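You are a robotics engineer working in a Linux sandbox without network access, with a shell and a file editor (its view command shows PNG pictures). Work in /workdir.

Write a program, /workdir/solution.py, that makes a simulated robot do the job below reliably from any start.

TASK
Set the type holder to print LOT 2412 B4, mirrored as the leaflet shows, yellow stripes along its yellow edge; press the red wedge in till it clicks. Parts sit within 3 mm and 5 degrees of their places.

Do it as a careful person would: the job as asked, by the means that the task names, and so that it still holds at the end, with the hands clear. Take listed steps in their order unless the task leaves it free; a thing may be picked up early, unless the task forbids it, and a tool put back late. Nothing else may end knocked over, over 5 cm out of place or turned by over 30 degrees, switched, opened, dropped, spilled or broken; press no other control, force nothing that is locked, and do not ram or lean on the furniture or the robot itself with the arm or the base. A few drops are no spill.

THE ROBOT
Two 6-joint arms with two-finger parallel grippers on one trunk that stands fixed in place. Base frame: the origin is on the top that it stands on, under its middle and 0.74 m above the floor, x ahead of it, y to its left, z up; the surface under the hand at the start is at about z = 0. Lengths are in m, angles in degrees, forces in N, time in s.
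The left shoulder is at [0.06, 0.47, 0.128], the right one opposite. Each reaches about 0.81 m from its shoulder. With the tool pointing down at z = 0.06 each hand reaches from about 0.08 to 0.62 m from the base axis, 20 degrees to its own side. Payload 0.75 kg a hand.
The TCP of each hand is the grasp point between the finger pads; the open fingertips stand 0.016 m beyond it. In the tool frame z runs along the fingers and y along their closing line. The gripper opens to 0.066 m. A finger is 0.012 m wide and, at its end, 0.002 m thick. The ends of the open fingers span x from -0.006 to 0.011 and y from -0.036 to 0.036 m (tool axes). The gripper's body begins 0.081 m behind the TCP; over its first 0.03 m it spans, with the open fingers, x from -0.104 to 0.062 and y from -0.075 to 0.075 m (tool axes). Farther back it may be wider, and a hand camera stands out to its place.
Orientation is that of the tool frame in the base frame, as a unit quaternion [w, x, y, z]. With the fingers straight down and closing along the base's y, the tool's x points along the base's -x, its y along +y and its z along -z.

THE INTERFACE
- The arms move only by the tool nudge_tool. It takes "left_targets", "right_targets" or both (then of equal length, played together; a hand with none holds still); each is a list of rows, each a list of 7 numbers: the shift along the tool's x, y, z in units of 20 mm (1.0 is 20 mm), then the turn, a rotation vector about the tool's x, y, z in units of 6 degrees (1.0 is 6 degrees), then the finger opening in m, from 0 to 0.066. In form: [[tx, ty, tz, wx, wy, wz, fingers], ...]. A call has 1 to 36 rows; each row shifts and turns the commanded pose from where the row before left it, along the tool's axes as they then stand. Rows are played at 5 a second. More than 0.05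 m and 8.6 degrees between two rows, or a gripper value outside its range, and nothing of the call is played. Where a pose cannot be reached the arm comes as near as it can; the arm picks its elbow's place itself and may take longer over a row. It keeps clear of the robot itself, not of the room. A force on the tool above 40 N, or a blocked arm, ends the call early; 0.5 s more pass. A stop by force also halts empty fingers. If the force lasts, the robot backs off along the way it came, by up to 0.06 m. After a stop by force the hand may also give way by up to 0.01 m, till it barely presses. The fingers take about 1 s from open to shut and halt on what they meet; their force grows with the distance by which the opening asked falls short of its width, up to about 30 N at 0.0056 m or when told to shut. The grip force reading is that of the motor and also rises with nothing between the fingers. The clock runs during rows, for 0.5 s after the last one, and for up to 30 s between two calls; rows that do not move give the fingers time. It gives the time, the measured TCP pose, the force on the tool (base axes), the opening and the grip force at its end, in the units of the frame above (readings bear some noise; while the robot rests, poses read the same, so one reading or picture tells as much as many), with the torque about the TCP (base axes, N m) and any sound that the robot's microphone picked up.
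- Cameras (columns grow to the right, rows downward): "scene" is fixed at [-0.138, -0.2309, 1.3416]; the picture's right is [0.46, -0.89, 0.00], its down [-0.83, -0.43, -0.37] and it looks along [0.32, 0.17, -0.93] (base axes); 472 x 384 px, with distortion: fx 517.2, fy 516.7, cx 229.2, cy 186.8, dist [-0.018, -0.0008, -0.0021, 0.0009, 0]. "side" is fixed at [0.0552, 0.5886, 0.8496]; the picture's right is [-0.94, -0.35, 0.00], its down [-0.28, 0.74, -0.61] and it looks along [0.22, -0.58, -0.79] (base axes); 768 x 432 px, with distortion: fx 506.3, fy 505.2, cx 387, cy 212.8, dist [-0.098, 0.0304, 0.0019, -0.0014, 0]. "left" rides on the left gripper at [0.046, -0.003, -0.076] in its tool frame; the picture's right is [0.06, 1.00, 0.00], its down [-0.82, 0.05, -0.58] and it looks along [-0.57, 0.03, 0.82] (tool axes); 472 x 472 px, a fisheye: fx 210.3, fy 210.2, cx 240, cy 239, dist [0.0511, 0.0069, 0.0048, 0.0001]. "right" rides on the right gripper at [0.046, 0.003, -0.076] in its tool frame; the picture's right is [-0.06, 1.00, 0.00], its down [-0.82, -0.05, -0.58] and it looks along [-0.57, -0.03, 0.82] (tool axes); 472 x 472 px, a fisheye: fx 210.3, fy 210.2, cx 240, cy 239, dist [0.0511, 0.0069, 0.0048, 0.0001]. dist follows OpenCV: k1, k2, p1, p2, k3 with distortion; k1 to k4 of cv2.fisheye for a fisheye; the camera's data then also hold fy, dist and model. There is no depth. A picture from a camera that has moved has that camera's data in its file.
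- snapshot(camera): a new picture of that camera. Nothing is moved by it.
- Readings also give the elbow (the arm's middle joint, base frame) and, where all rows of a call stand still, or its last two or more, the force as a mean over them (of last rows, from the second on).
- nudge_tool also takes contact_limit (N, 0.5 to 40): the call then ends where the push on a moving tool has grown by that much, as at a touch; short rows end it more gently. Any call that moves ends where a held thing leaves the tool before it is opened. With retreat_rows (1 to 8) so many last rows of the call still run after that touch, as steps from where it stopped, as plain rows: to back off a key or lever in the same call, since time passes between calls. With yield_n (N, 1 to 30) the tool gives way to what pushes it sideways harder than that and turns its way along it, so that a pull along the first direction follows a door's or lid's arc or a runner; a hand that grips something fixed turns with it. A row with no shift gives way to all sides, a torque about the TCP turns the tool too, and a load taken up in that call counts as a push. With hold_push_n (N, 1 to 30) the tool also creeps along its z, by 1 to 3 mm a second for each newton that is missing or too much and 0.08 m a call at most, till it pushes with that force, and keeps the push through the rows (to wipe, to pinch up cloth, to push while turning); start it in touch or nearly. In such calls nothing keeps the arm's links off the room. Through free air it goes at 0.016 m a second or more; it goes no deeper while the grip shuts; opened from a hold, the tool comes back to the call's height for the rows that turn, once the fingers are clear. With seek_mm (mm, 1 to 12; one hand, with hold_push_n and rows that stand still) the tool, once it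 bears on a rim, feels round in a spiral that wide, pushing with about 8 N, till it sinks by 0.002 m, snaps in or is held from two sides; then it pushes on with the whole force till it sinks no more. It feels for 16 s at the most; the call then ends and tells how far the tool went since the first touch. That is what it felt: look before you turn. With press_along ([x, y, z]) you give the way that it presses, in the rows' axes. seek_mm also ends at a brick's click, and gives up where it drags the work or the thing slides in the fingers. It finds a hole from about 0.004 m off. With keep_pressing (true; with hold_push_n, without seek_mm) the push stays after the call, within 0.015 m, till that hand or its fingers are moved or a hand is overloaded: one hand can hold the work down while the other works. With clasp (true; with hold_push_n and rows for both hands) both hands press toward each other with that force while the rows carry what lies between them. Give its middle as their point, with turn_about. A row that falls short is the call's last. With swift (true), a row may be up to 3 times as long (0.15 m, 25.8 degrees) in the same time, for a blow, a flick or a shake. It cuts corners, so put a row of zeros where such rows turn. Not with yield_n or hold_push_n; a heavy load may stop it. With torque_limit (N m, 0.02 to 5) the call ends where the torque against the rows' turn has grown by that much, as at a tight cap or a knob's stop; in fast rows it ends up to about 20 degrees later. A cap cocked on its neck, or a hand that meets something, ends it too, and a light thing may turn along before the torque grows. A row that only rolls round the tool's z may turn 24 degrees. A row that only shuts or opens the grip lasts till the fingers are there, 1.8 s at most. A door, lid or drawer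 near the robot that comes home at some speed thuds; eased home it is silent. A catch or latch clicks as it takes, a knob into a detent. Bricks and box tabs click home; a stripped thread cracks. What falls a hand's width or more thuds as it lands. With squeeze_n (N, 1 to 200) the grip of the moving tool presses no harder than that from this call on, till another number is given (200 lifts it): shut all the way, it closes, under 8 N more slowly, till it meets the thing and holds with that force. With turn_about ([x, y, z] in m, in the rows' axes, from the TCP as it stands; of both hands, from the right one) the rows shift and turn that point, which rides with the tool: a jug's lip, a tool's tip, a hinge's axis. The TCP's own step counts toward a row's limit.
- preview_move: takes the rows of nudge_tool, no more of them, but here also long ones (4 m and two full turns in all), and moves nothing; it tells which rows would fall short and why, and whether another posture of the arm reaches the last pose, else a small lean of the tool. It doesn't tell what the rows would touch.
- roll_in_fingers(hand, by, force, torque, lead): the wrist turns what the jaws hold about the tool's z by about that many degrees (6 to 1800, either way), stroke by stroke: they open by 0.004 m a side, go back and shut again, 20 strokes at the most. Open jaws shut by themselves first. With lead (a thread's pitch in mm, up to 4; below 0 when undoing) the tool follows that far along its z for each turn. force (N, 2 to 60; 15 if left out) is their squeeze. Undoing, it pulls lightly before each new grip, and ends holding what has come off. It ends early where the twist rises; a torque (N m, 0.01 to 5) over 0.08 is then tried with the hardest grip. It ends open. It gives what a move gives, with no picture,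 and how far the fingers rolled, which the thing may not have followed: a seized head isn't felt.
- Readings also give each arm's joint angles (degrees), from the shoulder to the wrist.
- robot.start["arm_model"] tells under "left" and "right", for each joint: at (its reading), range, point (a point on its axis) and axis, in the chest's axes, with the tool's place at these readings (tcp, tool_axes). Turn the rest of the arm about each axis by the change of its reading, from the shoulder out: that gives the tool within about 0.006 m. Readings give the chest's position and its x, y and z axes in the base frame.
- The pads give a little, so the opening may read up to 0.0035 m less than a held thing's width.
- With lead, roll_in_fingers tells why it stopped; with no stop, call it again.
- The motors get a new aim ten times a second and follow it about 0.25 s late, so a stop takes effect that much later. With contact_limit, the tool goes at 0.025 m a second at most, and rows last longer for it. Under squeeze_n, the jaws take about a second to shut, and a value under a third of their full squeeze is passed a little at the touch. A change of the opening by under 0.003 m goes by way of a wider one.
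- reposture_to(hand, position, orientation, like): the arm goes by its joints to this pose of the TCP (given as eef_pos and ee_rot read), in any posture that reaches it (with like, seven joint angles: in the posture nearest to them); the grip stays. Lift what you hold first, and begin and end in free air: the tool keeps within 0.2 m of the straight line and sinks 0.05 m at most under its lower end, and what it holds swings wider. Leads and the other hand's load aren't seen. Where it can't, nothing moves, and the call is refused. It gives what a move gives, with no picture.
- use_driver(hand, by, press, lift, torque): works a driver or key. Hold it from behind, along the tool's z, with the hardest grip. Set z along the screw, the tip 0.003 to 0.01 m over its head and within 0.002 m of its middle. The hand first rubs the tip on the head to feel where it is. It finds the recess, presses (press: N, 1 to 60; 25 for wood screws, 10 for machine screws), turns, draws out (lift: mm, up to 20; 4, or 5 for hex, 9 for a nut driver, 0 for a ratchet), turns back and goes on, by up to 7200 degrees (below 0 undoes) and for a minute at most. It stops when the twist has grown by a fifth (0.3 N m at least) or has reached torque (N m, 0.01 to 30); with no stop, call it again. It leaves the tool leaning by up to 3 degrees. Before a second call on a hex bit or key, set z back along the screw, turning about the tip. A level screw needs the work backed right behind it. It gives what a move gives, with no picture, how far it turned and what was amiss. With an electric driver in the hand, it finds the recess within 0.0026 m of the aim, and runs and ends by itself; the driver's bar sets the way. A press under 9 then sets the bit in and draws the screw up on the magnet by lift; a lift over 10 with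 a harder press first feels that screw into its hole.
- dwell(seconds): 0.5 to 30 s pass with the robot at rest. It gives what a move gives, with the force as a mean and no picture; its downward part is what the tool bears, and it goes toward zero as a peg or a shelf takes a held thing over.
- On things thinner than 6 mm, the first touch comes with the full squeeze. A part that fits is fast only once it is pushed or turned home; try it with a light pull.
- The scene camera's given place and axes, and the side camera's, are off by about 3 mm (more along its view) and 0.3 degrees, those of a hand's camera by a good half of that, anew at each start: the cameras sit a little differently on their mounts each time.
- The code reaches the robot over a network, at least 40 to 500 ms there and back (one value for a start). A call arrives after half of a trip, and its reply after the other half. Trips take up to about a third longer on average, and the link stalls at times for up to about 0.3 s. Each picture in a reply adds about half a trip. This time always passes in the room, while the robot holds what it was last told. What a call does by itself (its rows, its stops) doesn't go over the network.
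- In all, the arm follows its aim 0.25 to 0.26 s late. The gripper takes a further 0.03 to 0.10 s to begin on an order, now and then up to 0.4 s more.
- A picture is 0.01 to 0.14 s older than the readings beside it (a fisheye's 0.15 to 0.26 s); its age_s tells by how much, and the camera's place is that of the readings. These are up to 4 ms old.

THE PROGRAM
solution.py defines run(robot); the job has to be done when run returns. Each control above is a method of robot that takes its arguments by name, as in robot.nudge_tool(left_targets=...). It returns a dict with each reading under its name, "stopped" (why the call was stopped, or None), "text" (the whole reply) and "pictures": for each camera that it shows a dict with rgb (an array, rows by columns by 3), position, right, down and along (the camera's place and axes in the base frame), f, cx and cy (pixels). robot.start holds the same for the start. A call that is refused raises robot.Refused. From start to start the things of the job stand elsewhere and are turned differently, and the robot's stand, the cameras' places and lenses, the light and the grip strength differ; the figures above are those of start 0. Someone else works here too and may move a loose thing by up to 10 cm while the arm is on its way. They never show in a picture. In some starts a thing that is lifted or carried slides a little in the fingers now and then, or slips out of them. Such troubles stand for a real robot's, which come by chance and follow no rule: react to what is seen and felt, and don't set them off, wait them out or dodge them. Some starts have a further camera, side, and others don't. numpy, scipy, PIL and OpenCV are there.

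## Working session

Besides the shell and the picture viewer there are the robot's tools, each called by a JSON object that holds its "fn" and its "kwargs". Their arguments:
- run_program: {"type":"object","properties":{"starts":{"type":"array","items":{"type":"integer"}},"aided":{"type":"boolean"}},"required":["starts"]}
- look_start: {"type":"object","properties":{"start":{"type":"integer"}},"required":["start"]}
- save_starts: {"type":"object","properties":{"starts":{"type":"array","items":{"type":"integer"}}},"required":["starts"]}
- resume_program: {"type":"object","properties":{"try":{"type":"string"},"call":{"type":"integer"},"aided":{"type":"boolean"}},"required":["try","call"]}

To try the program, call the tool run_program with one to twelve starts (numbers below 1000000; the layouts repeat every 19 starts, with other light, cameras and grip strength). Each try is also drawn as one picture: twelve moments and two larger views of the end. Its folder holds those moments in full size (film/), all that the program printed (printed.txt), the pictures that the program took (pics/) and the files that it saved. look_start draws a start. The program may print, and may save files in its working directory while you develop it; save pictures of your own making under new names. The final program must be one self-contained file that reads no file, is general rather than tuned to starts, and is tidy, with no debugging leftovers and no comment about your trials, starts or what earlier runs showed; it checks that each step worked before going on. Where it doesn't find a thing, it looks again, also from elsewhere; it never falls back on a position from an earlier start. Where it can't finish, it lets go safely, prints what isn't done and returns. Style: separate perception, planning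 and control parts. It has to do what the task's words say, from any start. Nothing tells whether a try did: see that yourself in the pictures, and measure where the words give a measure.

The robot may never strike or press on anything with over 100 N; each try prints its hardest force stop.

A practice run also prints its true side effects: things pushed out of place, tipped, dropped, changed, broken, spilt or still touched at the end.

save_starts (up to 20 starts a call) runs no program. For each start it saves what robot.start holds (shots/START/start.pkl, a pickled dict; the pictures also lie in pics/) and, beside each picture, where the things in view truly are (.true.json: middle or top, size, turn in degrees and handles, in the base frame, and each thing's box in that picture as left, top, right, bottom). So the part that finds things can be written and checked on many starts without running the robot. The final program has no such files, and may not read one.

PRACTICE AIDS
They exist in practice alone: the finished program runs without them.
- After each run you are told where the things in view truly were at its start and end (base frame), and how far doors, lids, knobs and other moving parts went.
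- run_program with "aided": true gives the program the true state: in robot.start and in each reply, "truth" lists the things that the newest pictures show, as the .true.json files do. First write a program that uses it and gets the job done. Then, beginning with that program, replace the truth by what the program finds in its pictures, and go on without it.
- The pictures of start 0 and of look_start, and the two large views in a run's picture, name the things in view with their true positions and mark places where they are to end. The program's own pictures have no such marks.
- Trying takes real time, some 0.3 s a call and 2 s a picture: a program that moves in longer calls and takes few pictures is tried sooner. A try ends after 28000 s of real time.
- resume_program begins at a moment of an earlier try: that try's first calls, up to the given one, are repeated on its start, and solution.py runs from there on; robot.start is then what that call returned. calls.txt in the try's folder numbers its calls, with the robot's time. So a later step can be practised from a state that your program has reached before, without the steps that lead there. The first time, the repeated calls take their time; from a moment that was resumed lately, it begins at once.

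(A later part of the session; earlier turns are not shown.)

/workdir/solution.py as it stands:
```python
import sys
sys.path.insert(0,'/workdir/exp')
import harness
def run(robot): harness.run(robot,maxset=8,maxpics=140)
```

{"fn": "run_program", "kwargs": {"starts": [1015,14], "aided": true}}

```text
start 1015: the program ran to its end; ended at 1177 s after 483 calls; force stops 0; side effects: none; picture: runs/026_start1015/film.png
truly, at the start (base frame, m): type holder middle [0.335, -0.09, 0.011], turned -90.0 degrees; letter l type middle [0.459, -0.462, 0.011], turned -160.0 degrees; letter o type middle [0.164, 0.31, 0.011], turned 61.0 degrees; letter t type middle [0.428, 0.044, 0.011], turned -116.0 degrees; brass space middle [0.239, -0.027, 0.009], turned -69.0 degrees; figure two type middle [0.168, -0.006, 0.011], turned 45.0 degrees; figure four type middle [0.203, -0.1, 0.011], turned -5.0 degrees; figure one type middle [0.529, 0.193, 0.011], turned 38.0 degrees; figure two type middle [0.135, -0.28, 0.011], turned 54.0 degrees; brass space middle [0.147, 0.057, 0.009], turned -16.0 degrees; letter b type middle [0.134, 0.144, 0.011], turned 98.0 degrees; figure four type middle [0.432, -0.086, 0.011], turned -44.0 degrees; lock wedge middle [0.206, -0.161, 0.013], turned -134.0 degrees; figure eight type middle [0.281, 0.105, 0.016], turned -90.0 degrees; figure seven type middle [0.343, 0.145, 0.016], turned -90.0 degrees; type case middle [0.312, 0.165, 0.005], turned -90.0 degrees
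truly, at the end (base frame, m): type holder middle [0.335, -0.09, 0.011], turned -90.0 degrees; letter l type middle [0.298, -0.173, 0.025], turned -90.0 degrees; letter o type middle [0.297, -0.157, 0.025], turned -90.0 degrees; letter t type middle [0.297, -0.141, 0.025], turned -90.0 degrees; brass space middle [0.297, -0.054, 0.023], turned 90.0 degrees; figure two type middle [0.297, -0.115, 0.025], turned -90.0 degrees; figure four type middle [0.297, -0.025, 0.025], turned -90.0 degrees; figure one type middle [0.297, -0.083, 0.025], turned -90.0 degrees; figure two type middle [0.297, -0.067, 0.025], turned -90.0 degrees; brass space middle [0.298, -0.128, 0.023], turned 90.0 degrees; letter b type middle [0.297, -0.041, 0.025], turned -90.0 degrees; figure four type middle [0.297, -0.099, 0.025], turned -90.0 degrees; lock wedge middle [0.297, -0.008, 0.027], turned 90.0 degrees; figure five type middle [0.281, -0.365, 0.016], turned -90.0 degrees; type case middle [0.312, -0.345, 0.005], turned -90.0 degrees; figure three type middle [0.281, -0.285, 0.016], turned -90.0 degrees
[75] Trying again: the piece does not go into the holder
[105] Trying again: the holder is not to be found
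[483] Done: the row is set and the wedge has clicked.
[483] end real 1371s cpu 232s pics 132

start 14: the program ran to its end; ended at 1124 s after 540 calls; force stops 0; side effects: none; picture: runs/026_start14/film.png
truly, at the start (base frame, m): type holder middle [0.335, 0.01, 0.011], turned -90.0 degrees; letter l type middle [0.184, -0.053, 0.011], turned -22.0 degrees; letter o type middle [0.418, 0.162, 0.008], turned -155.0 degrees; letter t type middle [0.088, 0.141, 0.011], turned 4.0 degrees; brass space middle [0.231, 0.062, 0.009], turned -142.0 degrees; figure two type middle [0.422, -0.172, 0.011], turned -65.0 degrees; figure four type middle [0.16, -0.347, 0.011], turned 92.0 degrees; figure one type middle [0.095, 0.067, 0.011], turned 84.0 degrees; figure two type middle [0.201, -0.124, 0.011], turned -2.0 degrees; brass space middle [0.17, 0.02, 0.009], turned -119.0 degrees; letter b type middle [0.241, 0.422, 0.011], turned 91.0 degrees; figure four type middle [0.357, -0.19, 0.016], turned -54.0 degrees; lock wedge middle [0.432, -0.033, 0.013], turned -177.0 degrees; figure five type middle [0.281, -0.265, 0.016], turned -90.0 degrees; type case middle [0.312, -0.245, 0.005], turned -90.0 degrees; figure three type middle [0.281, -0.185, 0.016], turned -90.0 degrees
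truly, at the end (base frame, m): type holder middle [0.334, 0.01, 0.011], turned -90.0 degrees; letter l type middle [0.297, -0.073, 0.025], turned -90.0 degrees; letter o type middle [0.297, -0.057, 0.025], turned -90.0 degrees; letter t type middle [0.297, -0.041, 0.025], turned -90.0 degrees; brass space middle [0.297, -0.028, 0.023], turned 90.0 degrees; figure two type middle [0.297, 0.033, 0.025], turned -90.0 degrees; figure four type middle [0.297, 0.075, 0.025], turned -90.0 degrees; figure one type middle [0.297, 0.017, 0.025], turned -90.0 degrees; figure two type middle [0.297, -0.015, 0.025], turned -90.0 degrees; brass space middle [0.297, 0.046, 0.023], turned 90.0 degrees; letter b type middle [0.297, 0.059, 0.025], turned -90.0 degrees; figure four type middle [0.297, 0.001, 0.025], turned -90.0 degrees; lock wedge middle [0.297, 0.093, 0.027], turned -90.0 degrees; figure five type middle [0.281, -0.265, 0.016], turned -90.0 degrees; type case middle [0.312, 0.265, 0.005], turned -90.0 degrees; figure seven type middle [0.343, 0.245, 0.016], turned -90.0 degrees
[540] Done: the row is set and the wedge has clicked.
[540] end real 1251s cpu 171s pics 112
```

```bash
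cd /workdir && cp exp/final_024.py solution.py && wc solution.py && ls && ls runs | tail -20
```

```text
  2379  14568 120164 solution.py
build.py
exp
mont.py
pics
runs
shots
solution.py
src
src_bak1
src_bak2
src_bak3
src_bak4
src_bak5
src_bak6
start0
up.py
v
023_start113
023_start115
023_start119
023_start121
023_start127
023_start128
024_start1007
024_start1008
024_start1009
024_start1010
024_start1011
024_start1012
024_start1013
024_start1014
024_start1015
024_start1016
024_start1017
024_start1018
026_start1015
026_start14
```

```bash
cd /workdir && cat src/d_sight.py src/e_find.py
```

```text
# ---------------------------------------------------------------- perception: one picture

def contrasts(change):
    """A change of the three tints, as the five ways in which an edge can stand out."""
    return np.concatenate([change, -change[..., :1], np.linalg.norm(change, axis=-1, keepdims=True)], -1)


def brightness(tints):
    return np.maximum(25 - tints[..., DARK], 10)


class View:
    """A picture, and the pose from which it is believed to have been taken."""

    def __init__(self, picture, pose, doubt=(3 * MM, 0.3 * DEG)):
        self.tints = cv2.GaussianBlur(picture["rgb"].astype(np.float32), (0, 0), 0.6) @ TINTS.T
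        self.focal, self.middle = np.array([picture["f"], picture["fy"]]), np.array([picture["cx"], picture["cy"]])
        self.lens, self.fisheye = picture["dist"], picture["model"] == "fisheye"
        self.pose, self.doubt, self.screens, self.fingers, self.load = pose, doubt, [], None, None

    @property
    def eye(self):
        return self.pose[:3, 3]

    def pixels(self, points):
        x, y, z = np.moveaxis(apply(inverse(self.pose), points), -1, 0)
        if self.fisheye:
            off = np.maximum(np.hypot(x, y), 1e-9)
            angle = np.arctan2(off, z)
            scale = angle / off * np.polyval(np.r_[self.lens[::-1], 1], angle * angle)
            return np.stack([x * scale, y * scale], -1) * self.focal + self.middle
        k1, k2, p1, p2, k3 = self.lens
        x, y = np.clip(np.stack([x, y]) / np.maximum(z, 1e-3), -1.2, 1.2)
        square = x * x + y * y
        scale = np.polyval([k3, k2, k1, 1], square) + 2 * (p1 * y + p2 * x)
        return np.stack([x * scale + p2 * square, y * scale + p1 * square], -1) * self.focal + self.middle

    def frames(self, points, pixels=None):
        """Whether the points lie in the picture, clear of the hand and of what it holds."""
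        pixels = self.pixels(points) if pixels is None else pixels
        shown = ((pixels > 4) & (pixels < np.array(self.tints.shape[1::-1]) - 5)).all(-1)
        if self.fingers is not None:
            shown &= np.linalg.norm(pixels - self.middle, axis=-1) < 1.17 * self.focal[0]
            shown &= ~behind_fingers(unit(apply(inverse(self.pose), points)), self.fingers)
        if self.load is not None:
            shown &= ~self.load.placed(self.pose).hides(self.eye, points, 1.5 * MM)
        return shown

    def shows(self, points, pixels=None, screens=()):
        """Whether the points lie in the picture with nothing known in front of them."""
        shown = self.frames(points, pixels)
        for box in self.screens + list(screens):
            shown &= ~box.hides(self.eye, points, 1.2 * MM)
        return shown

    def sample(self, pixels):
        flat = pixels.reshape(-1, pixels.shape[-2], 2).astype(np.float32)
        tints = cv2.remap(self.tints, flat, None, cv2.INTER_CUBIC, borderMode=cv2.BORDER_REPLICATE)
        return tints.reshape(pixels.shape[:-1] + (3,))

    def flatten(self, middle, count, cell, screens=()):
        """The picture on a level grid round a point: tints, where they are known, and the grid's points."""
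        steps = np.arange(-count, count + 1) * cell
        points = middle + np.stack(np.meshgrid(steps, steps, [0.0]), -1)[:, :, 0]
        pixels = self.pixels(points)
        return self.sample(pixels), self.shows(points, pixels, screens), points


def finger_outline(mount, width):
    """Planes through the camera, in its axes, that bound what each finger hides."""
    corners = np.array([(-1, 0, 15), (-24.8, 6.3, -53), (8.5, 0, 15.5), (12.5, 17, -17),
                        (20, 20, -35), (20, 60, -35), (0, 20, -40)])
    planes = []
    for side in (-1, 1):
        rays = apply(inverse(mount), (corners * MM + Y * width / 2) * (1, side, 1))
        normals = unit(np.cross(rays[[0, 2, 2, 4]], rays[[1, 3, 0, 5]]))
        planes.append(normals * np.sign(normals @ rays[6])[:, None])
    return np.vstack(planes + [-mount[2, :3] - 0.25 * mount[0, :3]])


def behind_fingers(rays, planes):
    within = np.moveaxis(rays @ planes.T > -0.8 * DEG, -1, 0)
    return np.any([inner & (outer & tip | knuckle) for inner, outer, tip, knuckle in (within[:4], within[4:8])], 0) | within[8]


@dataclass(eq=False)
class Sighting:
    """A form fitted to a picture. `seen` and `weight` tell what the picture alone says of its pose to the camera.

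    `marked` tells whether the yellow marking was found, and is None where it is out of sight.
    """
    form: Form
    pose: np.ndarray
    seen: np.ndarray
    weight: np.ndarray
    support: float
    weakest: float
    marked: bool
    shown: float
    distance: float
    reading: np.ndarray = None
    merit: float = 0.0
    faced: bool = False

    def turn_round(self):
        """Swaps the two ends of a form that looks the same either way."""
        self.pose, self.seen = self.pose @ HALF_TURN, self.seen @ HALF_TURN
        self.weight = step_map(HALF_TURN) @ self.weight @ step_map(HALF_TURN).T


def coarse_poses(view, forms, middle, reach, cell, screens=(), yaw_step=10 * DEG):
    """For each form, the score and pose at which its edges best match the picture round a point on its level."""
    level = middle[2] + forms[0].size[2]
    margin = int((max(np.linalg.norm(form.size) for form in forms) * 0.55 + 0.016) / cell)
    leeway = int(reach / cell)
    tints, known, _ = view.flatten(np.r_[middle[:2], level], margin + leeway, cell, screens)
    scale = cv2.GaussianBlur(brightness(tints), (0, 0), 3)[..., None] * 8
    dx, dy = cv2.Sobel(tints, -1, 1, 0) / scale, cv2.Sobel(tints, -1, 0, 1) / scale
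    ways = np.arange(16) * np.pi / 8
    inward = np.stack([contrasts(-np.float32(np.cos(way)) * dx - np.float32(np.sin(way)) * dy) for way in ways])
    inward = np.maximum(inward - 0.5 * np.abs(np.roll(inward, 4, 0)), 0)
    maps = np.where(known[..., None], inward / (inward + 0.06), np.float32(0.2)).transpose(0, 3, 1, 2)
    windows = np.lib.stride_tricks.sliding_window_view(np.ascontiguousarray(maps), (2 * leeway + 1,) * 2, (2, 3))
    results = []
    for form in forms:
        best = -1, None
        for yaw in np.arange(0, np.pi * (1 + form.directed) - 1e-6, yaw_step):
            pose = flat_frame(*middle, yaw)
            index, tint = form.edges_from(apply(inverse(pose), view.eye))
            ends = apply(pose, form.points[index] + 1e-4 * np.stack([0 * form.out[index], form.along[index], form.out[index]]))
            flat = (view.eye + (ends - view.eye) * (level - view.eye[2]) / (ends[..., 2:] - view.eye[2]))[..., :2]
            normal = (flat[1] - flat[0])[:, ::-1] * (1, -1)
            normal *= np.sign((normal * (flat[2] - flat[0])).sum(1))[:, None]
            way = np.round(heading(normal.T) / ways[1]).astype(int) % 16
            column, row = np.clip(np.round((flat[0] - middle[:2]) / cell).astype(int) + margin, 0, 2 * margin).T
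            share = np.where(tint == YELLOW, 1.5, 1.0).astype(np.float32)
            score = np.tensordot(share / share.sum(), windows[way, tint, row, column], 1)
            if score.max() > best[0]:
                row, column = np.unravel_index(score.argmax(), score.shape)
                best = score.max(), moved(pose, np.array([column - leeway, row - leeway, 0]) * cell)
        results.append(best)
    return results


def coarse_faces(view, middle, reach):
    """Scores and poses of the two upright types, turned differently, whose faces best match the picture round a point."""
    leeway = int(reach / FACE_CELL)
    tints = view.flatten(middle + Z * TYPE_SIZE[2] * MM, 10 + leeway, FACE_CELL)[0]
    disc = cv2.getStructuringElement(cv2.MORPH_ELLIPSE, (9, 9))
    strokes = cv2.morphologyEx(tints[..., :2] * np.float32([-1, 1]), cv2.MORPH_TOPHAT, disc)
    windows = np.lib.stride_tricks.sliding_window_view(strokes, (21, 21), (0, 1)).reshape(-1, 2, 21 * 21).swapaxes(0, 1).copy()
    count = FACE_COVERS.sum(1)
    scatter = np.sqrt(np.maximum(windows ** 2 @ FACE_COVERS.T - (windows @ FACE_COVERS.T) ** 2 / count, 0) + 16 * count)
    glyph = (windows[0] @ FACE_PATTERNS[:, :-1].reshape(-1, 21 * 21).T).reshape(-1, len(FACE_YAWS), len(GLYPHS)).max(2)
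    match = (glyph / scatter[0] + windows[1] @ FACE_PATTERNS[:, -1].T / scatter[1]) / 2
    for _ in range(2):
        row, column, yaw = np.unravel_index(match.argmax(), (2 * leeway + 1, 2 * leeway + 1, len(FACE_YAWS)))
        yield match.max(), flat_frame(*middle + np.array([column - leeway, row - leeway, 0]) * FACE_CELL, FACE_YAWS[yaw])
        match[:, np.abs(wrap(FACE_YAWS - FACE_YAWS[yaw])) < 45 * DEG] = 0


def fit_edges(view, form, guess, doubt, widest=3, screens=()):
    """Fits a form's edges to the picture, from a guess off by about `doubt` (a step) or `widest` pixels. May give None.

    Two more unknowns take up how far blur and glare shift the outline and the markings outward.
    """
    prior = np.diag(1 / np.r_[doubt, 0.5, 0.5] ** 2)
    pose, swell = guess, np.zeros(2)
    for reach in np.round(2 * np.r_[np.geomspace(widest, 1.5, 4 + (widest > 4)), 1.5]) / 2:
        index, tint = form.edges_from(apply(inverse(pose), view.eye))
        points = apply(pose, form.points[index])
        pixels = view.pixels(points + 1e-5 * np.vstack([np.zeros(3), pose[:3, :3].T])[:, None])
        shown = view.shows(points, pixels[0], screens)
        if shown.sum() < 8:
            return None
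        index, tint, pixels = index[shown], tint[shown], pixels[:, shown]
        slope = (pixels[1:] - pixels[0]).transpose(1, 2, 0) / 1e-5
        normal = unit(np.einsum("nij,nj->ni", slope, form.along[index]))[:, ::-1] * (1, -1)
        slope = np.einsum("ni,nij->nj", normal, slope)
        sign = np.sign((slope * form.out[index]).sum(1))[:, None]
        normal, slope = normal * sign, slope * sign
        group = np.stack([~form.marking[index], tint == YELLOW], 1)
        miss, strength = edge_offsets(view, pixels[0] + (group @ swell)[:, None] * normal, normal, tint, reach)
        on_ground = apply(pose, form.points[index])[:, 2] < pose[2, 3] + MM
        weight = np.where(on_ground, 0.25, 1) * strength / (1 + (miss / (0.3 * reach)) ** 2) / 0.4 ** 2
        rows = np.hstack([slope, np.cross(form.points[index], slope), group])
        matrix, pull = rows.T @ (rows * weight[:, None]), rows.T @ (weight * miss)
        step = np.linalg.solve(matrix + prior, pull - prior @ np.r_[difference(guess, pose), swell])
        last, pose, swell = pose, stepped(pose, step[:6]), swell + step[6:]
    pull[6:] -= prior[6:, 6:] @ (swell - step[6:])
    drop = matrix[:6, 6:] @ np.linalg.inv(matrix[6:, 6:] + prior[6:, 6:])
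    weight = matrix[:6, :6] - drop @ matrix[6:, :6] + np.linalg.inv(spread(100, 30))
    seen = inverse(view.pose) @ stepped(last, np.linalg.solve(weight, pull[:6] - drop @ pull[6:]))
    hits = strength * np.exp(-0.5 * (miss / 0.8) ** 2)
    quarter = np.round(heading(normal.T) / (np.pi / 2)) % 4
    weakest = min(hits[quarter == k].mean() for k in set(quarter) if (quarter == k).sum() > max(1, len(hits) / 14))
    marked = hits[tint == YELLOW].mean() > 0.45 if (tint == YELLOW).sum() > 5 else None
    return Sighting(form, pose, seen, weight, hits.mean(), weakest, marked, shown.mean(), np.linalg.norm(pose[:3, 3] - view.eye))


def edge_offsets(view, pixels, normals, tint, reach):
    """How far out from each pixel the nearest clear edge lies, and how clear it is (0 to 1)."""
    steps = np.arange(-reach - 1, reach + 1.01, 0.5)
    tints = view.sample(pixels[:, None] + steps[:, None] * normals[:, None])
    each = np.arange(len(pixels))
    fall = contrasts(tints[:, :-2] - tints[:, 2:])[each, :, tint]
    peak = (fall[:, 1:-1] >= fall[:, :-2]) & (fall[:, 1:-1] > fall[:, 2:])
    best = np.argmax(peak * fall[:, 1:-1] * np.exp(-0.5 * (steps[2:-2] / reach) ** 2), 1)
    before, top, after = (fall[each, best + k] for k in range(3))
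    offset = steps[best + 2] + 0.25 * np.clip((before - after) / np.minimum(before - 2 * top + after, -1e-6), -1, 1)
    strength = peak[each, best] * np.maximum(top - 2, 0) / brightness(tints).mean(1)
    return offset, strength / (strength + 0.03)


def read_face(view, face, leeway=(1, 1), screens=()):
    """How well each glyph matches a type's face (frame in its middle), with the best match's shift. None if it is hidden."""
    face = face @ frame(None, 1.1 * MM * Z)
    corners = apply(face, np.array([(0, 0, 0), (1, 0, 0), (0, 1, 0)]) * MM)
    shifts = np.array(list(itertools.product(*(np.arange(-most, most + 0.01, 0.5) for most in leeway), [0.0])))
    grid = np.stack(np.meshgrid(np.arange(14) - 6.5, 11.7 - np.arange(20), [0.0]), -1).reshape(-1, 3)
    shown = view.shows(apply(face, grid * MM), None, screens)
    if shown.mean() < 0.8:
        return None
    pixels = view.pixels(corners)
    blur = 1 / np.linalg.norm(pixels[1:] - pixels[0], axis=1)
    faces = cv2.GaussianBlur(np.pad(FACES, ((4, 4), (3, 3), (0, 0))), (0, 0), blur[0], None, blur[1])[3:-3, 3:-3]
    light = -view.sample(view.pixels(apply(face, (grid[shown] + shifts[:, None]) * MM)))[..., DARK]
    faces = faces.reshape(-1, len(GLYPHS))[shown].T
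    match = unit(light - light.mean(1, keepdims=True)) @ unit(faces - faces.mean(1, keepdims=True)).T
    return match.max(0), shifts[match.argmax(0)] * MM


def colours(view, points):
    """Brightness, yellowness and redness at those of the points that show."""
    tints = view.sample(view.pixels(points))[view.shows(points)]
    return np.c_[brightness(tints), tints[:, 1:] / brightness(tints)[:, None]]


def face_colours(view, form, pose):
    """The colours on each face that shows, by the axis of its normal, and on the ground round the form."""
    eye, grid = apply(inverse(pose), view.eye), np.array(list(itertools.product((-1, -0.5, 0, 0.5, 1), repeat=3)))
    faces = {}
    for axis, normal in enumerate(np.diag(np.sign(eye))):
        points = (0.6 * grid[grid[:, axis] == 0] + normal) * form.size / 2 + form.middle
        if unit(eye - points.mean(0)) @ normal > 0.25:
            faces[axis] = colours(view, apply(pose, points))
    ring = grid[(grid[:, 2] == 0) & (np.abs(grid).max(1) == 1)] * (form.size / 2 + 9 * MM)
    ring = ring[~form.box(IDENTITY).hides(eye, ring, 2 * MM)]
    return {axis: face for axis, face in faces.items() if len(face) > 8}, colours(view, apply(pose, ring))


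# ---------------------------------------------------------------- perception: finding things

TABLE = span((-60, -580, -1000), (640, 580, 1000))
SIGHT = 0.33


def blobs(view, screens):
    """Places that are darker, yellower or redder than the ground round them, with the kinds that could lie there."""
    cell = 2.5 * MM
    tints, known, points = view.flatten(np.r_[view.eye[:2], 0.012], 130, cell, screens)
    rays = points - view.eye
    distance = np.linalg.norm(rays, axis=-1)
    known &= (distance < SIGHT) & (-rays[..., 2] > 0.6 * distance) & TABLE.holds(points)
    if known.sum() < 200:
        return []
    light = brightness(tints)
    cues = np.dstack([np.log(light / 25) / 2.5, 0.2 + 0.6 * tints[..., 1:] / light[..., None]])
< truncated lines 271-336 >
...s(slant) > 0.38 and len(flank) > 0.9 * len(grid)
    if sighting.faced and (np.percentile(flank[:, YELLOW], 95) > ground + 0.15) != (slant > 0):
        sighting.turn_round()


def striped(view, face):
    """Whether a type's face is yellower at its foot than at its head."""
    points = np.array([[(x, y, 0) for x in (-4, 0, 4)] for y in (STRIPE_Y, 3, 9)]) * MM
    tints = view.sample(view.pixels(apply(face, points)))
    yellow = (tints[..., YELLOW] / brightness(tints)).mean(1)
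    return yellow[0] > yellow[1:].mean() + 0.04


def confirm(view, form, guess, screens):
    """The piece of this form that the picture shows near a guessed pose, or None."""
    sighting = fit_edges(view, form, guess, placing_doubt(view, guess[:3, 3]), screens=screens)
    if sighting is not None:
        identify(view, sighting, screens)
    return sighting if sighting is not None and sighting.merit > 0 else None


def track(view, form, pose, screens):
    """A known piece where it is expected, or None. Close up, clear edges will do, even against a ground darker than it."""
    distance = float(np.linalg.norm(pose[:3, 3] - view.eye))
    wide, close, best = round(4 * MM * view.focal[0] / distance), distance < 0.17, None
    for edges, reach in [(form, 3)] + [(form, wide)] * (wide > 3) + [(form.on_any_ground, wide)] * close:
        if best is not None and (edges is not form or best.merit > 0.75 and best.weakest > 0.4):
            break
        sighting = fit_edges(view, edges, pose, placing_doubt(view, pose[:3, 3]), reach, screens)
        if sighting is not None:
            sighting.form = form
            identify(view, sighting, screens)
            clear = sighting.support > 0.6 and sighting.weakest > 0.25 if form.rest == "upright" else sighting.support > 0.55
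            if not sighting.merit and close and clear and edges is form:
                sighting.merit = sighting.support
            if sighting.merit > (best.merit if best else 0):
                best = sighting
    return best


def examine(view, point, kinds, screens=(), level=1 * MM):
    """The piece of one of these kinds that best explains the picture at a point, or None."""
    foot = view.eye + (point - view.eye) * (view.eye[2] - level - 0.011) / (view.eye[2] - point[2])
    foot[2] = level
    found = []
    for score, guess in coarse_faces(view, foot, 17 * MM) if "type" in kinds else ():
        found.append(confirm(view, FORMS["type"][0], guess, screens) if score > 0.5 else None)
    if not any(sighting and sighting.reading.max() > 0.85 for sighting in found):
        forms = [form for kind in kinds for form in FORMS[kind]]
        guesses = sorted(zip(coarse_poses(view, forms, foot, 12 * MM, 1.25 * MM, screens), forms), key=lambda item: -item[0][0])
        for rank, ((score, guess), form) in enumerate(guesses):
            if score > 0.3 and (rank < 3 or form.rest == "upright"):
                found += [confirm(view, form, guess @ turned, screens) for turned in (IDENTITY, HALF_TURN)[:1 + form.directed]]
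    best = max(filter(None, found), key=lambda item: item.merit, default=None)
    if best is None or best.merit < 0.6:
        return None
    box = best.form.box(best.pose)
    beside_screen = screens and view.shows(box.corners()).all() and gaps([box], screens).min() > -3 * MM
    return best if best.shown > 0.85 or beside_screen else None


def find_pieces(view, screens=(), tracked=()):
    """All loose pieces that the picture shows, given some that were found where they were expected."""
    settled = [sighting.form.box(sighting.pose) for sighting in tracked if sighting.merit > 0.95]
    found = [examine(view, point, kinds, screens) for point, kinds in blobs(view, screens)
             if not any(box.hides(view.eye, point, 5 * MM) for box in settled)]
    kept = []
    for sighting in sorted(filter(None, found + list(tracked)), key=lambda item: -item.merit):
        if all(apart(sighting.pose, other.pose) > 0.016 for other in kept):
            kept.append(sighting)
    return kept


def plainly_shown(view, box, screens):
    """Whether a piece in this box could hardly be overlooked."""
    ray = box.pose[:3, 3] - view.eye
    distance = np.linalg.norm(ray)
    return distance < 0.29 and -ray[2] > 0.75 * distance and view.shows(box.corners(), None, screens).all()


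def find_load(view, form, seen, mount, screens):
    """The piece between the fingers, which may have slid or swung from where it was last seen; or None."""
    axes, downward = np.abs((mount @ seen)[:3, :3].T), (view.pose @ seen)[2, :3] ** 2
    doubt = np.r_[(axes @ [0.3, 1, 0.25] + 2.5 * downward) * MM, axes @ [0.3, 0.7, 0.5] * DEG]
    return fit_edges(view, form, view.pose @ seen, doubt, 6, screens)


def check_slot(view, label, pose, screens):
    """Whether the named piece stands upright near this pose in the holder (None if hidden), and its shift along the row."""
    form = upright_form(label)
    face = pose @ frame(None, 2 * form.middle)
    top = apply(face, np.array(list(itertools.product((-0.2, 0, 0.2), (-0.3, 0, 0.3), [0]))) * form.size)
    ray = view.eye - face[:3, 3]
    if ray[2] < 0.65 * np.linalg.norm(ray) or not view.shows(top, None, screens).all():
        return None, 0
    if form.kind == "type":
        reading = read_face(view, face, (3.5, 1))
        if reading is None:
            return None, 0
        glyph = GLYPHS.index(label)
        score, shift = reading[0][glyph], reading[1][glyph]
        right = score > max(0.7, reading[0].max() - 0.03) and striped(view, face @ frame(None, shift))
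        return right, shift[0] * right
    tints = view.sample(view.pixels(top))
    yellow, red = np.median(tints[:, 1:] / brightness(tints)[:, None], 0)
    return (red > 0.5 if form.kind == "wedge" else yellow > 0.12 or np.median(brightness(tints)) > 230), 0


def holder_boxes(pose):
    return [span((-103, -26.5, 0), (103, 26.5, 22)).placed(pose), span((-10, 26, 0), (10, 102, 22)).placed(pose)]


def row_boxes(pose, row):
    """The boxes of the pieces in a holder; `row` holds their labels and their places along it."""
    return [upright_form(label).box(pose @ frame(None, (x, 0, FLOOR))) for label, x in row]


def find_stray(view, pose, row):
    """Where to grip the loose thing farthest from the row in a holder, and how far it reaches across; None if there is none.

    Beyond the row the holder looks the same all along, so a change along it that is too sharp for a shadow is a thing's edge.
    """
    end = row[-1][1] - upright_form(row[-1][0]).size[0] / 2 if row else 91 * MM
    grid = np.stack(np.meshgrid(np.arange(-88, 89) * MM, np.arange(-23, 24) * MM, [RIM]), -1)[:, :, 0]
    eye = apply(inverse(pose), view.eye)
    floor = eye + (grid - eye) * (eye[2] - FLOOR) / (eye[2] - RIM)
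    shown = view.shows(apply(pose, floor), None, [Box(box.pose, box.half + 2 * MM) for box in row_boxes(pose, row)])
    shown &= (np.abs(floor[..., 0]) < 89 * MM) & (grid[..., 0] < end - 5 * MM) & (unit(eye - grid)[..., 2] > 0.7)
    shown = cv2.erode(np.uint8(shown), np.ones((3, 11)), borderValue=0) > 0
    if not shown.any():
        return None
    tints = view.sample(view.pixels(apply(pose, grid)))
    near, far = (np.roll(tints, k, 1) - np.roll(tints, -k - 1, 1) for k in (1, 4))
    x, y, _ = grid[shown & (np.linalg.norm(near - far / 3, axis=-1) > 0.13 * np.median(brightness(tints)[shown]))].T
    if len(x) < 60:
        return None
    low = np.percentile(x, 2)
    own = x < low + 36 * MM
    return min(low + np.clip((x[own].max() - low) / 2, 8 * MM, 13 * MM), end - 8 * MM), np.percentile(np.abs(y[own]), 98)


def coarse_holder(view, screens):
    """The pose at which a bluish block with a yellow stripe and a dark handle best matches the picture."""
    cell = 4 * MM
    tints, known, points = view.flatten(np.r_[view.eye[:2], 0.022], 150, cell / 2, screens)
    known &= TABLE.holds(points)
    if known.sum() < 1000:
        return None
    light = brightness(tints)
    yellow = tints[..., YELLOW] / light
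    cues = [np.clip((np.median(yellow[known]) - yellow) / 0.12, -0.5, 1),
            np.clip(np.log(np.median(light[known]) / light), 0, 0.6),
            np.clip(cv2.morphologyEx(yellow, cv2.MORPH_TOPHAT, np.ones((5, 5))) / 0.2, 0, 1)]
    cues = [cv2.blur(np.float32(cue * known), (2, 2))[::2, ::2] for cue in cues]
    grid = np.dstack(np.meshgrid(*[np.arange(-31, 32) * cell / MM] * 2))
    parts = (100, -19, 26), (116, -40, 40), (8, 45, 100), (26, 45, 100), (88, -25, -17.5), (88, -34, -8)
    best = -np.inf, None
    for yaw in np.arange(72) * 5 * DEG:
        x, y = np.moveaxis(grid @ turn(Z * yaw)[:2, :2], -1, 0)
        masks = [np.float32((np.abs(x) < half) & (y > near) & (y < far)) for half, near, far in parts]
        kernels = [inner / inner.sum() - (outer - inner) / (outer - inner).sum() for inner, outer in zip(masks[::2], masks[1::2])]
        score = sum(cv2.filter2D(cue, -1, kernel, borderType=cv2.BORDER_CONSTANT) for cue, kernel in zip(cues, kernels))
        if score.max() > best[0]:
            row, column = np.unravel_index(score.argmax(), score.shape)
            best = score.max(), flat_frame(*points[2 * row, 2 * column, :2], 0, yaw)
    return best[1] if best[0] > 0.55 else None


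def lengthwise(view, pose, row):
    """How far the holder is from a pose along its length, by its ends, its handle and the glyphs set in it."""
    ends, shifts, score = HOLDER_ENDS, np.arange(-60, 61) * MM, []
    for shift in shifts:
        there = pose @ frame(None, X * shift)
        index, tint = ends.edges_from(apply(inverse(there), view.eye))
        points = apply(there, ends.points[index] + 1e-4 * np.stack([0 * ends.out[index], ends.along[index], ends.out[index]]))
        pixels, along, out = view.pixels(points)
        normals = unit(along - pixels)[:, ::-1] * (1, -1)
        normals *= np.sign((normals * (out - pixels)).sum(1))[:, None]
        miss, strength = edge_offsets(view, pixels, normals, tint, 2)
        shown = view.shows(points[0], pixels, row_boxes(there, row[:1] + row[-1:]))
        score.append((shown * np.where(tint == YELLOW, 2, 1) * (strength * np.exp(-0.5 * (miss / 1.3) ** 2) - 0.25)).sum())
    steps = np.arange(-160, 161)
    points = apply(pose, np.stack(np.meshgrid(steps, 11.7 - np.arange(20), [35.5]), -1)[:, :, 0] * MM)
    light = -view.sample(view.pixels(points))[..., DARK]
    shown = np.convolve(view.shows(points).mean(0), np.ones(14) / 14, "valid") > 0.8
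    for label, x in row:
        if label in GLYPHS:
            face = cv2.GaussianBlur(np.float32(FACES[..., GLYPHS.index(label)]), (0, 0), 0.8)
            match = cv2.matchTemplate(light, face, cv2.TM_CCOEFF_NORMED)[0]
            score += 10 * np.interp((shifts + x) / MM, steps[:-13] + 6.5, np.maximum(match - 0.6, 0) * shown, 0, 0)
    return shifts[np.argmax(score - np.minimum(np.abs(shifts) / (5 * MM), 1.5 + np.abs(shifts) / 0.04))]


def fit_holder(view, guess, off, row):
    """The holder as fitted from a guess that is `off` (m) at the most sideways, or None."""
    doubt = placing_doubt(view, guess[:3, 3], off, 0.3 * MM)
    doubt[5] = off / 0.1
    first = np.clip((off + view.doubt[0]) * view.focal[0] / np.linalg.norm(view.eye - guess[:3, 3] - 2 * HOLDER.middle), 3, 12)
    sides = fit_edges(view, HOLDER_SIDES, guess, doubt, first, row_boxes(guess, row))
    if sides is None or sides.support < 0.3:
        return None
    guess = sides.pose @ frame(None, X * lengthwise(view, sides.pose, row))
    sighting = fit_edges(view, HOLDER, guess, doubt, min(first, 4), row_boxes(guess, row))
    clear = sighting and sighting.support > 0.4 and sighting.marked in (True, None) and sighting.weakest > 0.15
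    return sighting if clear else None


def find_holder(view, expected, row):
    """The holder where it is expected, or else wherever the picture shows it; or None."""
    for off in () if expected is None else (2.5 * MM, 7 * MM):
        sighting = fit_holder(view, expected, off, row)
        if sighting is not None:
            return sighting
    guess = coarse_holder(view, ())
    sighting = None if guess is None else fit_holder(view, guess, 7 * MM, row)
    return sighting if sighting and sighting.marked and sighting.support > 0.45 and sighting.shown > 0.5 else None


def leaflet_boxes(pose):
    """The leaning board, and the stand behind it."""
    return [span((-210, 0, -4), (210, 303, 0)).placed(pose @ LEAFLET_FACE), span((-200, 90, 0), (200, 195, 150)).placed(pose)]


def find_leaflet(views, around, back, steps):
    """Score and pose (middle of its foot) of the leaflet, searched for up to `back` before and behind a pose."""
    def ink(light, known):
        mean = cv2.GaussianBlur(light * known, (0, 0), 3) / (cv2.GaussianBlur(known, (0, 0), 3) + 1e-3)
        return np.tanh((mean - light) / (0.25 * mean + 1e-3)) * known

    cell = 7.5 * MM
    pattern = cv2.resize(1 - 0.18 * LEAFLET_PRINT, None, fx=2, fy=2)
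    pattern = ink(pattern, np.ones_like(pattern))
    aside = int(2.5 * back / cell)
    grid = np.stack(np.meshgrid(np.arange(-27.5 - aside, 28 + aside), np.arange(39.5, 0, -1), [0.0]), -1)[:, :, 0] * cell
    best = 0, None
    for y, yaw in itertools.product(np.linspace(-back, back, steps[0]), np.linspace(-2, 2, steps[1]) * back):
        pose = around @ flat_frame(0, y, 0, yaw)
        points = apply(pose @ LEAFLET_FACE, grid)
        strip = 0
        for view in views:
            pixels = view.pixels(points)
            strip = strip + ink(brightness(view.sample(pixels)), np.float32(view.shows(points, pixels)))
        score = cv2.matchTemplate(strip, pattern, cv2.TM_CCORR_NORMED)[0]
        if score.max() > best[0]:
            best = score.max(), pose @ frame(None, X * (score.argmax() - aside) * cell)
    return best


def find_trays(views, screens):
    """Boxes round the large patches that are more orange than the table."""
    cell, middle = 3 * MM, np.array([0.29, 0, 0.008])
    total, count = 0, 1e-6
    for view in views:
        tints, known, points = view.flatten(middle, 190, cell, screens)
        distance = np.linalg.norm(points - view.eye, axis=-1)
        known &= TABLE.holds(points) & (distance < 0.5)
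        if known.any():
            orange = tints[..., 1:].sum(-1) / brightness(tints)
            weight = known / distance ** 3
            total, count = total + weight * (orange - np.percentile(orange[known], 35)), count + weight
    orange = np.float32(total / count)
    mask = np.uint8(orange > max(0.05, 0.45 * np.percentile(orange[count > 1], 96)))
    mask = cv2.morphologyEx(cv2.morphologyEx(mask, cv2.MORPH_CLOSE, np.ones((3, 3))), cv2.MORPH_OPEN, np.ones((7, 7)))
    trays = []
    for contour in cv2.findContours(mask, cv2.RETR_EXTERNAL, cv2.CHAIN_APPROX_SIMPLE)[0]:
        centre, size, angle = cv2.minAreaRect(contour)
        if min(size) * cell > 0.08:
            pose = flat_frame(*middle[:2] + (np.array(centre) - 190) * cell, 0.005, angle * DEG)
            trays.append(Box(pose, np.r_[(np.array(size) + 1) * cell / 2, 0.005]))
    return trays
```

```bash
cd /workdir && cat exp/views.py exp/lk.py exp/tr.py exp/ed.py && grep -n "def note_holder" -A45 src/g_world.py
```

```text
"""looks of a dev run from its checkpoints: yields dict(n, view, job (checkpoint before), after (checkpoint after), truth)"""
import sys,glob,pickle,re; sys.path.insert(0,'/workdir/exp')
import numpy as np, harness as H
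S=H.S
def it(path):
    with open(path,'rb') as f:
        while True:
            try: yield pickle.load(f)
            except Exception: return
def looks(run):
    run=f'/workdir/runs/{run}' if not run.startswith('/') else run
    cks={int(re.search(r'ck(\d+)',f).group(1)):f for f in glob.glob(run+'/ck*.pkl')}
    pend=[]; n=0; before=None
    for i,e in enumerate(it(run+'/log.pkl')):
        if e[0]=='snapshot': n+=1; pend.append((n,e[2]['pictures'][e[1]['camera']],e[2].get('truth',[])))
        if i in cks:
            job=H.U(open(cks[i],'rb')).load()
            for (k,pic,truth),old in list(zip(pend[::-1],job.world.views[::-1]))[::-1]:
                v=S.View(pic,old.pose,old.doubt); v.fingers,v.load,v.screens=old.fingers,old.load,old.screens
                yield dict(n=k,name=f'{run.split("/")[-1]}:{k}',view=v,job=before,after=job,truth=truth,pic=pic)
            pend=[]; before=job
def runs(*pats): return [r for p in pats for r in sorted(glob.glob(f'/workdir/runs/{p}*'))]
# lk.py RUN:look ... : raw snapshots side by side (no replay needed)
import sys,pickle,cv2,numpy as np
sys.path.insert(0,'/workdir/exp')
def readlog(path):
    with open(path,'rb') as f:
        while True:
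            try: yield pickle.load(f)
            except Exception: return
T=[];cache={}
for a in sys.argv[1:]:
    r,i=a.split(':')
    if r not in cache: cache={r:[e[2]['pictures'][e[1]['camera']]['rgb'] for e in readlog(f'/workdir/runs/{r}/log.pkl') if e[0]=='snapshot']}
    k=1.25 if len(sys.argv)>5 else 1.6
    im=cv2.resize(cache[r][int(i)-1][0:400,:,::-1],None,fx=k,fy=k,interpolation=cv2.INTER_CUBIC); cv2.putText(im,a,(3,20),0,.6,(0,255,0),2); T.append(im)
n=3 if len(T)>4 else 2
while len(T)%n: T.append(T[0]*0)
cv2.imwrite('/workdir/v/a.png',np.vstack([np.hstack(T[i:i+n]) for i in range(0,len(T),n)]))
# tr.py RUN first last [pattern to drop]: trace lines between two call numbers
import sys,re
for l in open(f'/workdir/runs/{sys.argv[1]}/trace.txt'):
    m=re.match(r'\[(\d+) (\d+)s\] (.*)',l.rstrip())
    if m and int(sys.argv[2])<=int(m.group(1))<=int(sys.argv[3]) and not (len(sys.argv)>4 and re.search(sys.argv[4],l)):
        print(m.group(1),re.sub(r'\s+',' ',m.group(3)).replace('err(tool)','e').replace('glide ','')[:200])
def sub(path, old, new, count=1):
    path='/workdir/src/'+path; s=open(path).read()
    assert s.count(old)>=1, (path, old[:60], 'missing')
    assert s.count(old)==count, (path, old[:60], s.count(old))
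    open(path,'w').write(s.replace(old,new))
def between(path, first, last, new):
    """replace from `first` up to (not including) `last`"""
    path='/workdir/src/'+path; s=open(path).read()
    assert s.count(first)==1,(path,first,s.count(first))
    i=s.index(first); j=len(s) if last is None else s.index(last,i+len(first))
    open(path,'w').write(s[:i]+new+s[j:])
122:    def note_holder(self, look, view):
123-        holder, shown = self.holder, 0
124-        if holder is not None and holder.misses == 0:
125-            points = apply(holder.latest, HOLDER.points)
126-            shown = np.mean(view.shows(points) & (np.linalg.norm(points - view.eye, axis=1) < 0.4))
127-            if shown < 0.15:
128-                return []
129-        sighting = find_holder(view, holder and holder.latest, self.contents())
130-        if sighting is None or holder is None or not self.calibration.agrees(look, holder, sighting):
131-            if sighting is None or not sighting.marked or sighting.shown < 0.3:
132-                if shown > 0.45:
133-                    holder.misses += 1
134-                return []
135-            self.holder = holder = Thing.at(sighting, 0, 0.05 * MM)
136-            holder.misses = 3
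137-        whole = view.shows(apply(sighting.pose, HOLDER.points)).mean() > 0.7
138-        holder.misses, holder.view = 0 if whole else max(holder.misses - 1, 0), view
139-        return [(holder, sighting)]
140-
141-    def note_pieces(self, look, view):
142-        screens = self.holder_boxes()
143-        exposed = [thing for thing in self.pieces if plainly_shown(view, thing.box, screens)]
144-        tracked = [track(view, thing.form, thing.latest, screens) for thing in self.pieces
145-                   if np.linalg.norm(thing.latest[:3, 3] - view.eye) < SIGHT and view.shows(thing.box.corners()).mean() > 0.6]
146-        pairs = []
147-        for sighting in find_pieces(view, screens, list(filter(None, tracked))):
148-            thing = min(self.pieces, key=lambda thing: apart(thing.latest, sighting.pose), default=None)
149-            if thing is None or apart(thing.latest, sighting.pose) > 0.016 + view.doubt[0]:
150-                thing = None
151-            elif thing in dict(pairs):
152-                continue
153-            elif not self.same(look, thing, sighting):
154-                telling = thing in exposed or sighting.faced > thing.faced and sighting.form is thing.form
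155-                if not telling and sighting.merit / sighting.distance < 0.8 * thing.clarity:
156-                    continue
157-                self.pieces.remove(thing)
158-                thing = None
159-            if thing is None:
160-                thing = Thing.at(sighting, 2 * MM, 2.5 * MM)
161-                self.pieces.append(thing)
162-            thing.note(sighting, view)
163-            pairs.append((thing, sighting))
164-        for thing in exposed:
165-            if thing.view is not view and thing in self.pieces:
166-                thing.misses += 1 + (np.linalg.norm(thing.latest[:3, 3] - view.eye) < 0.19)
167-                if thing.misses > 1:
```

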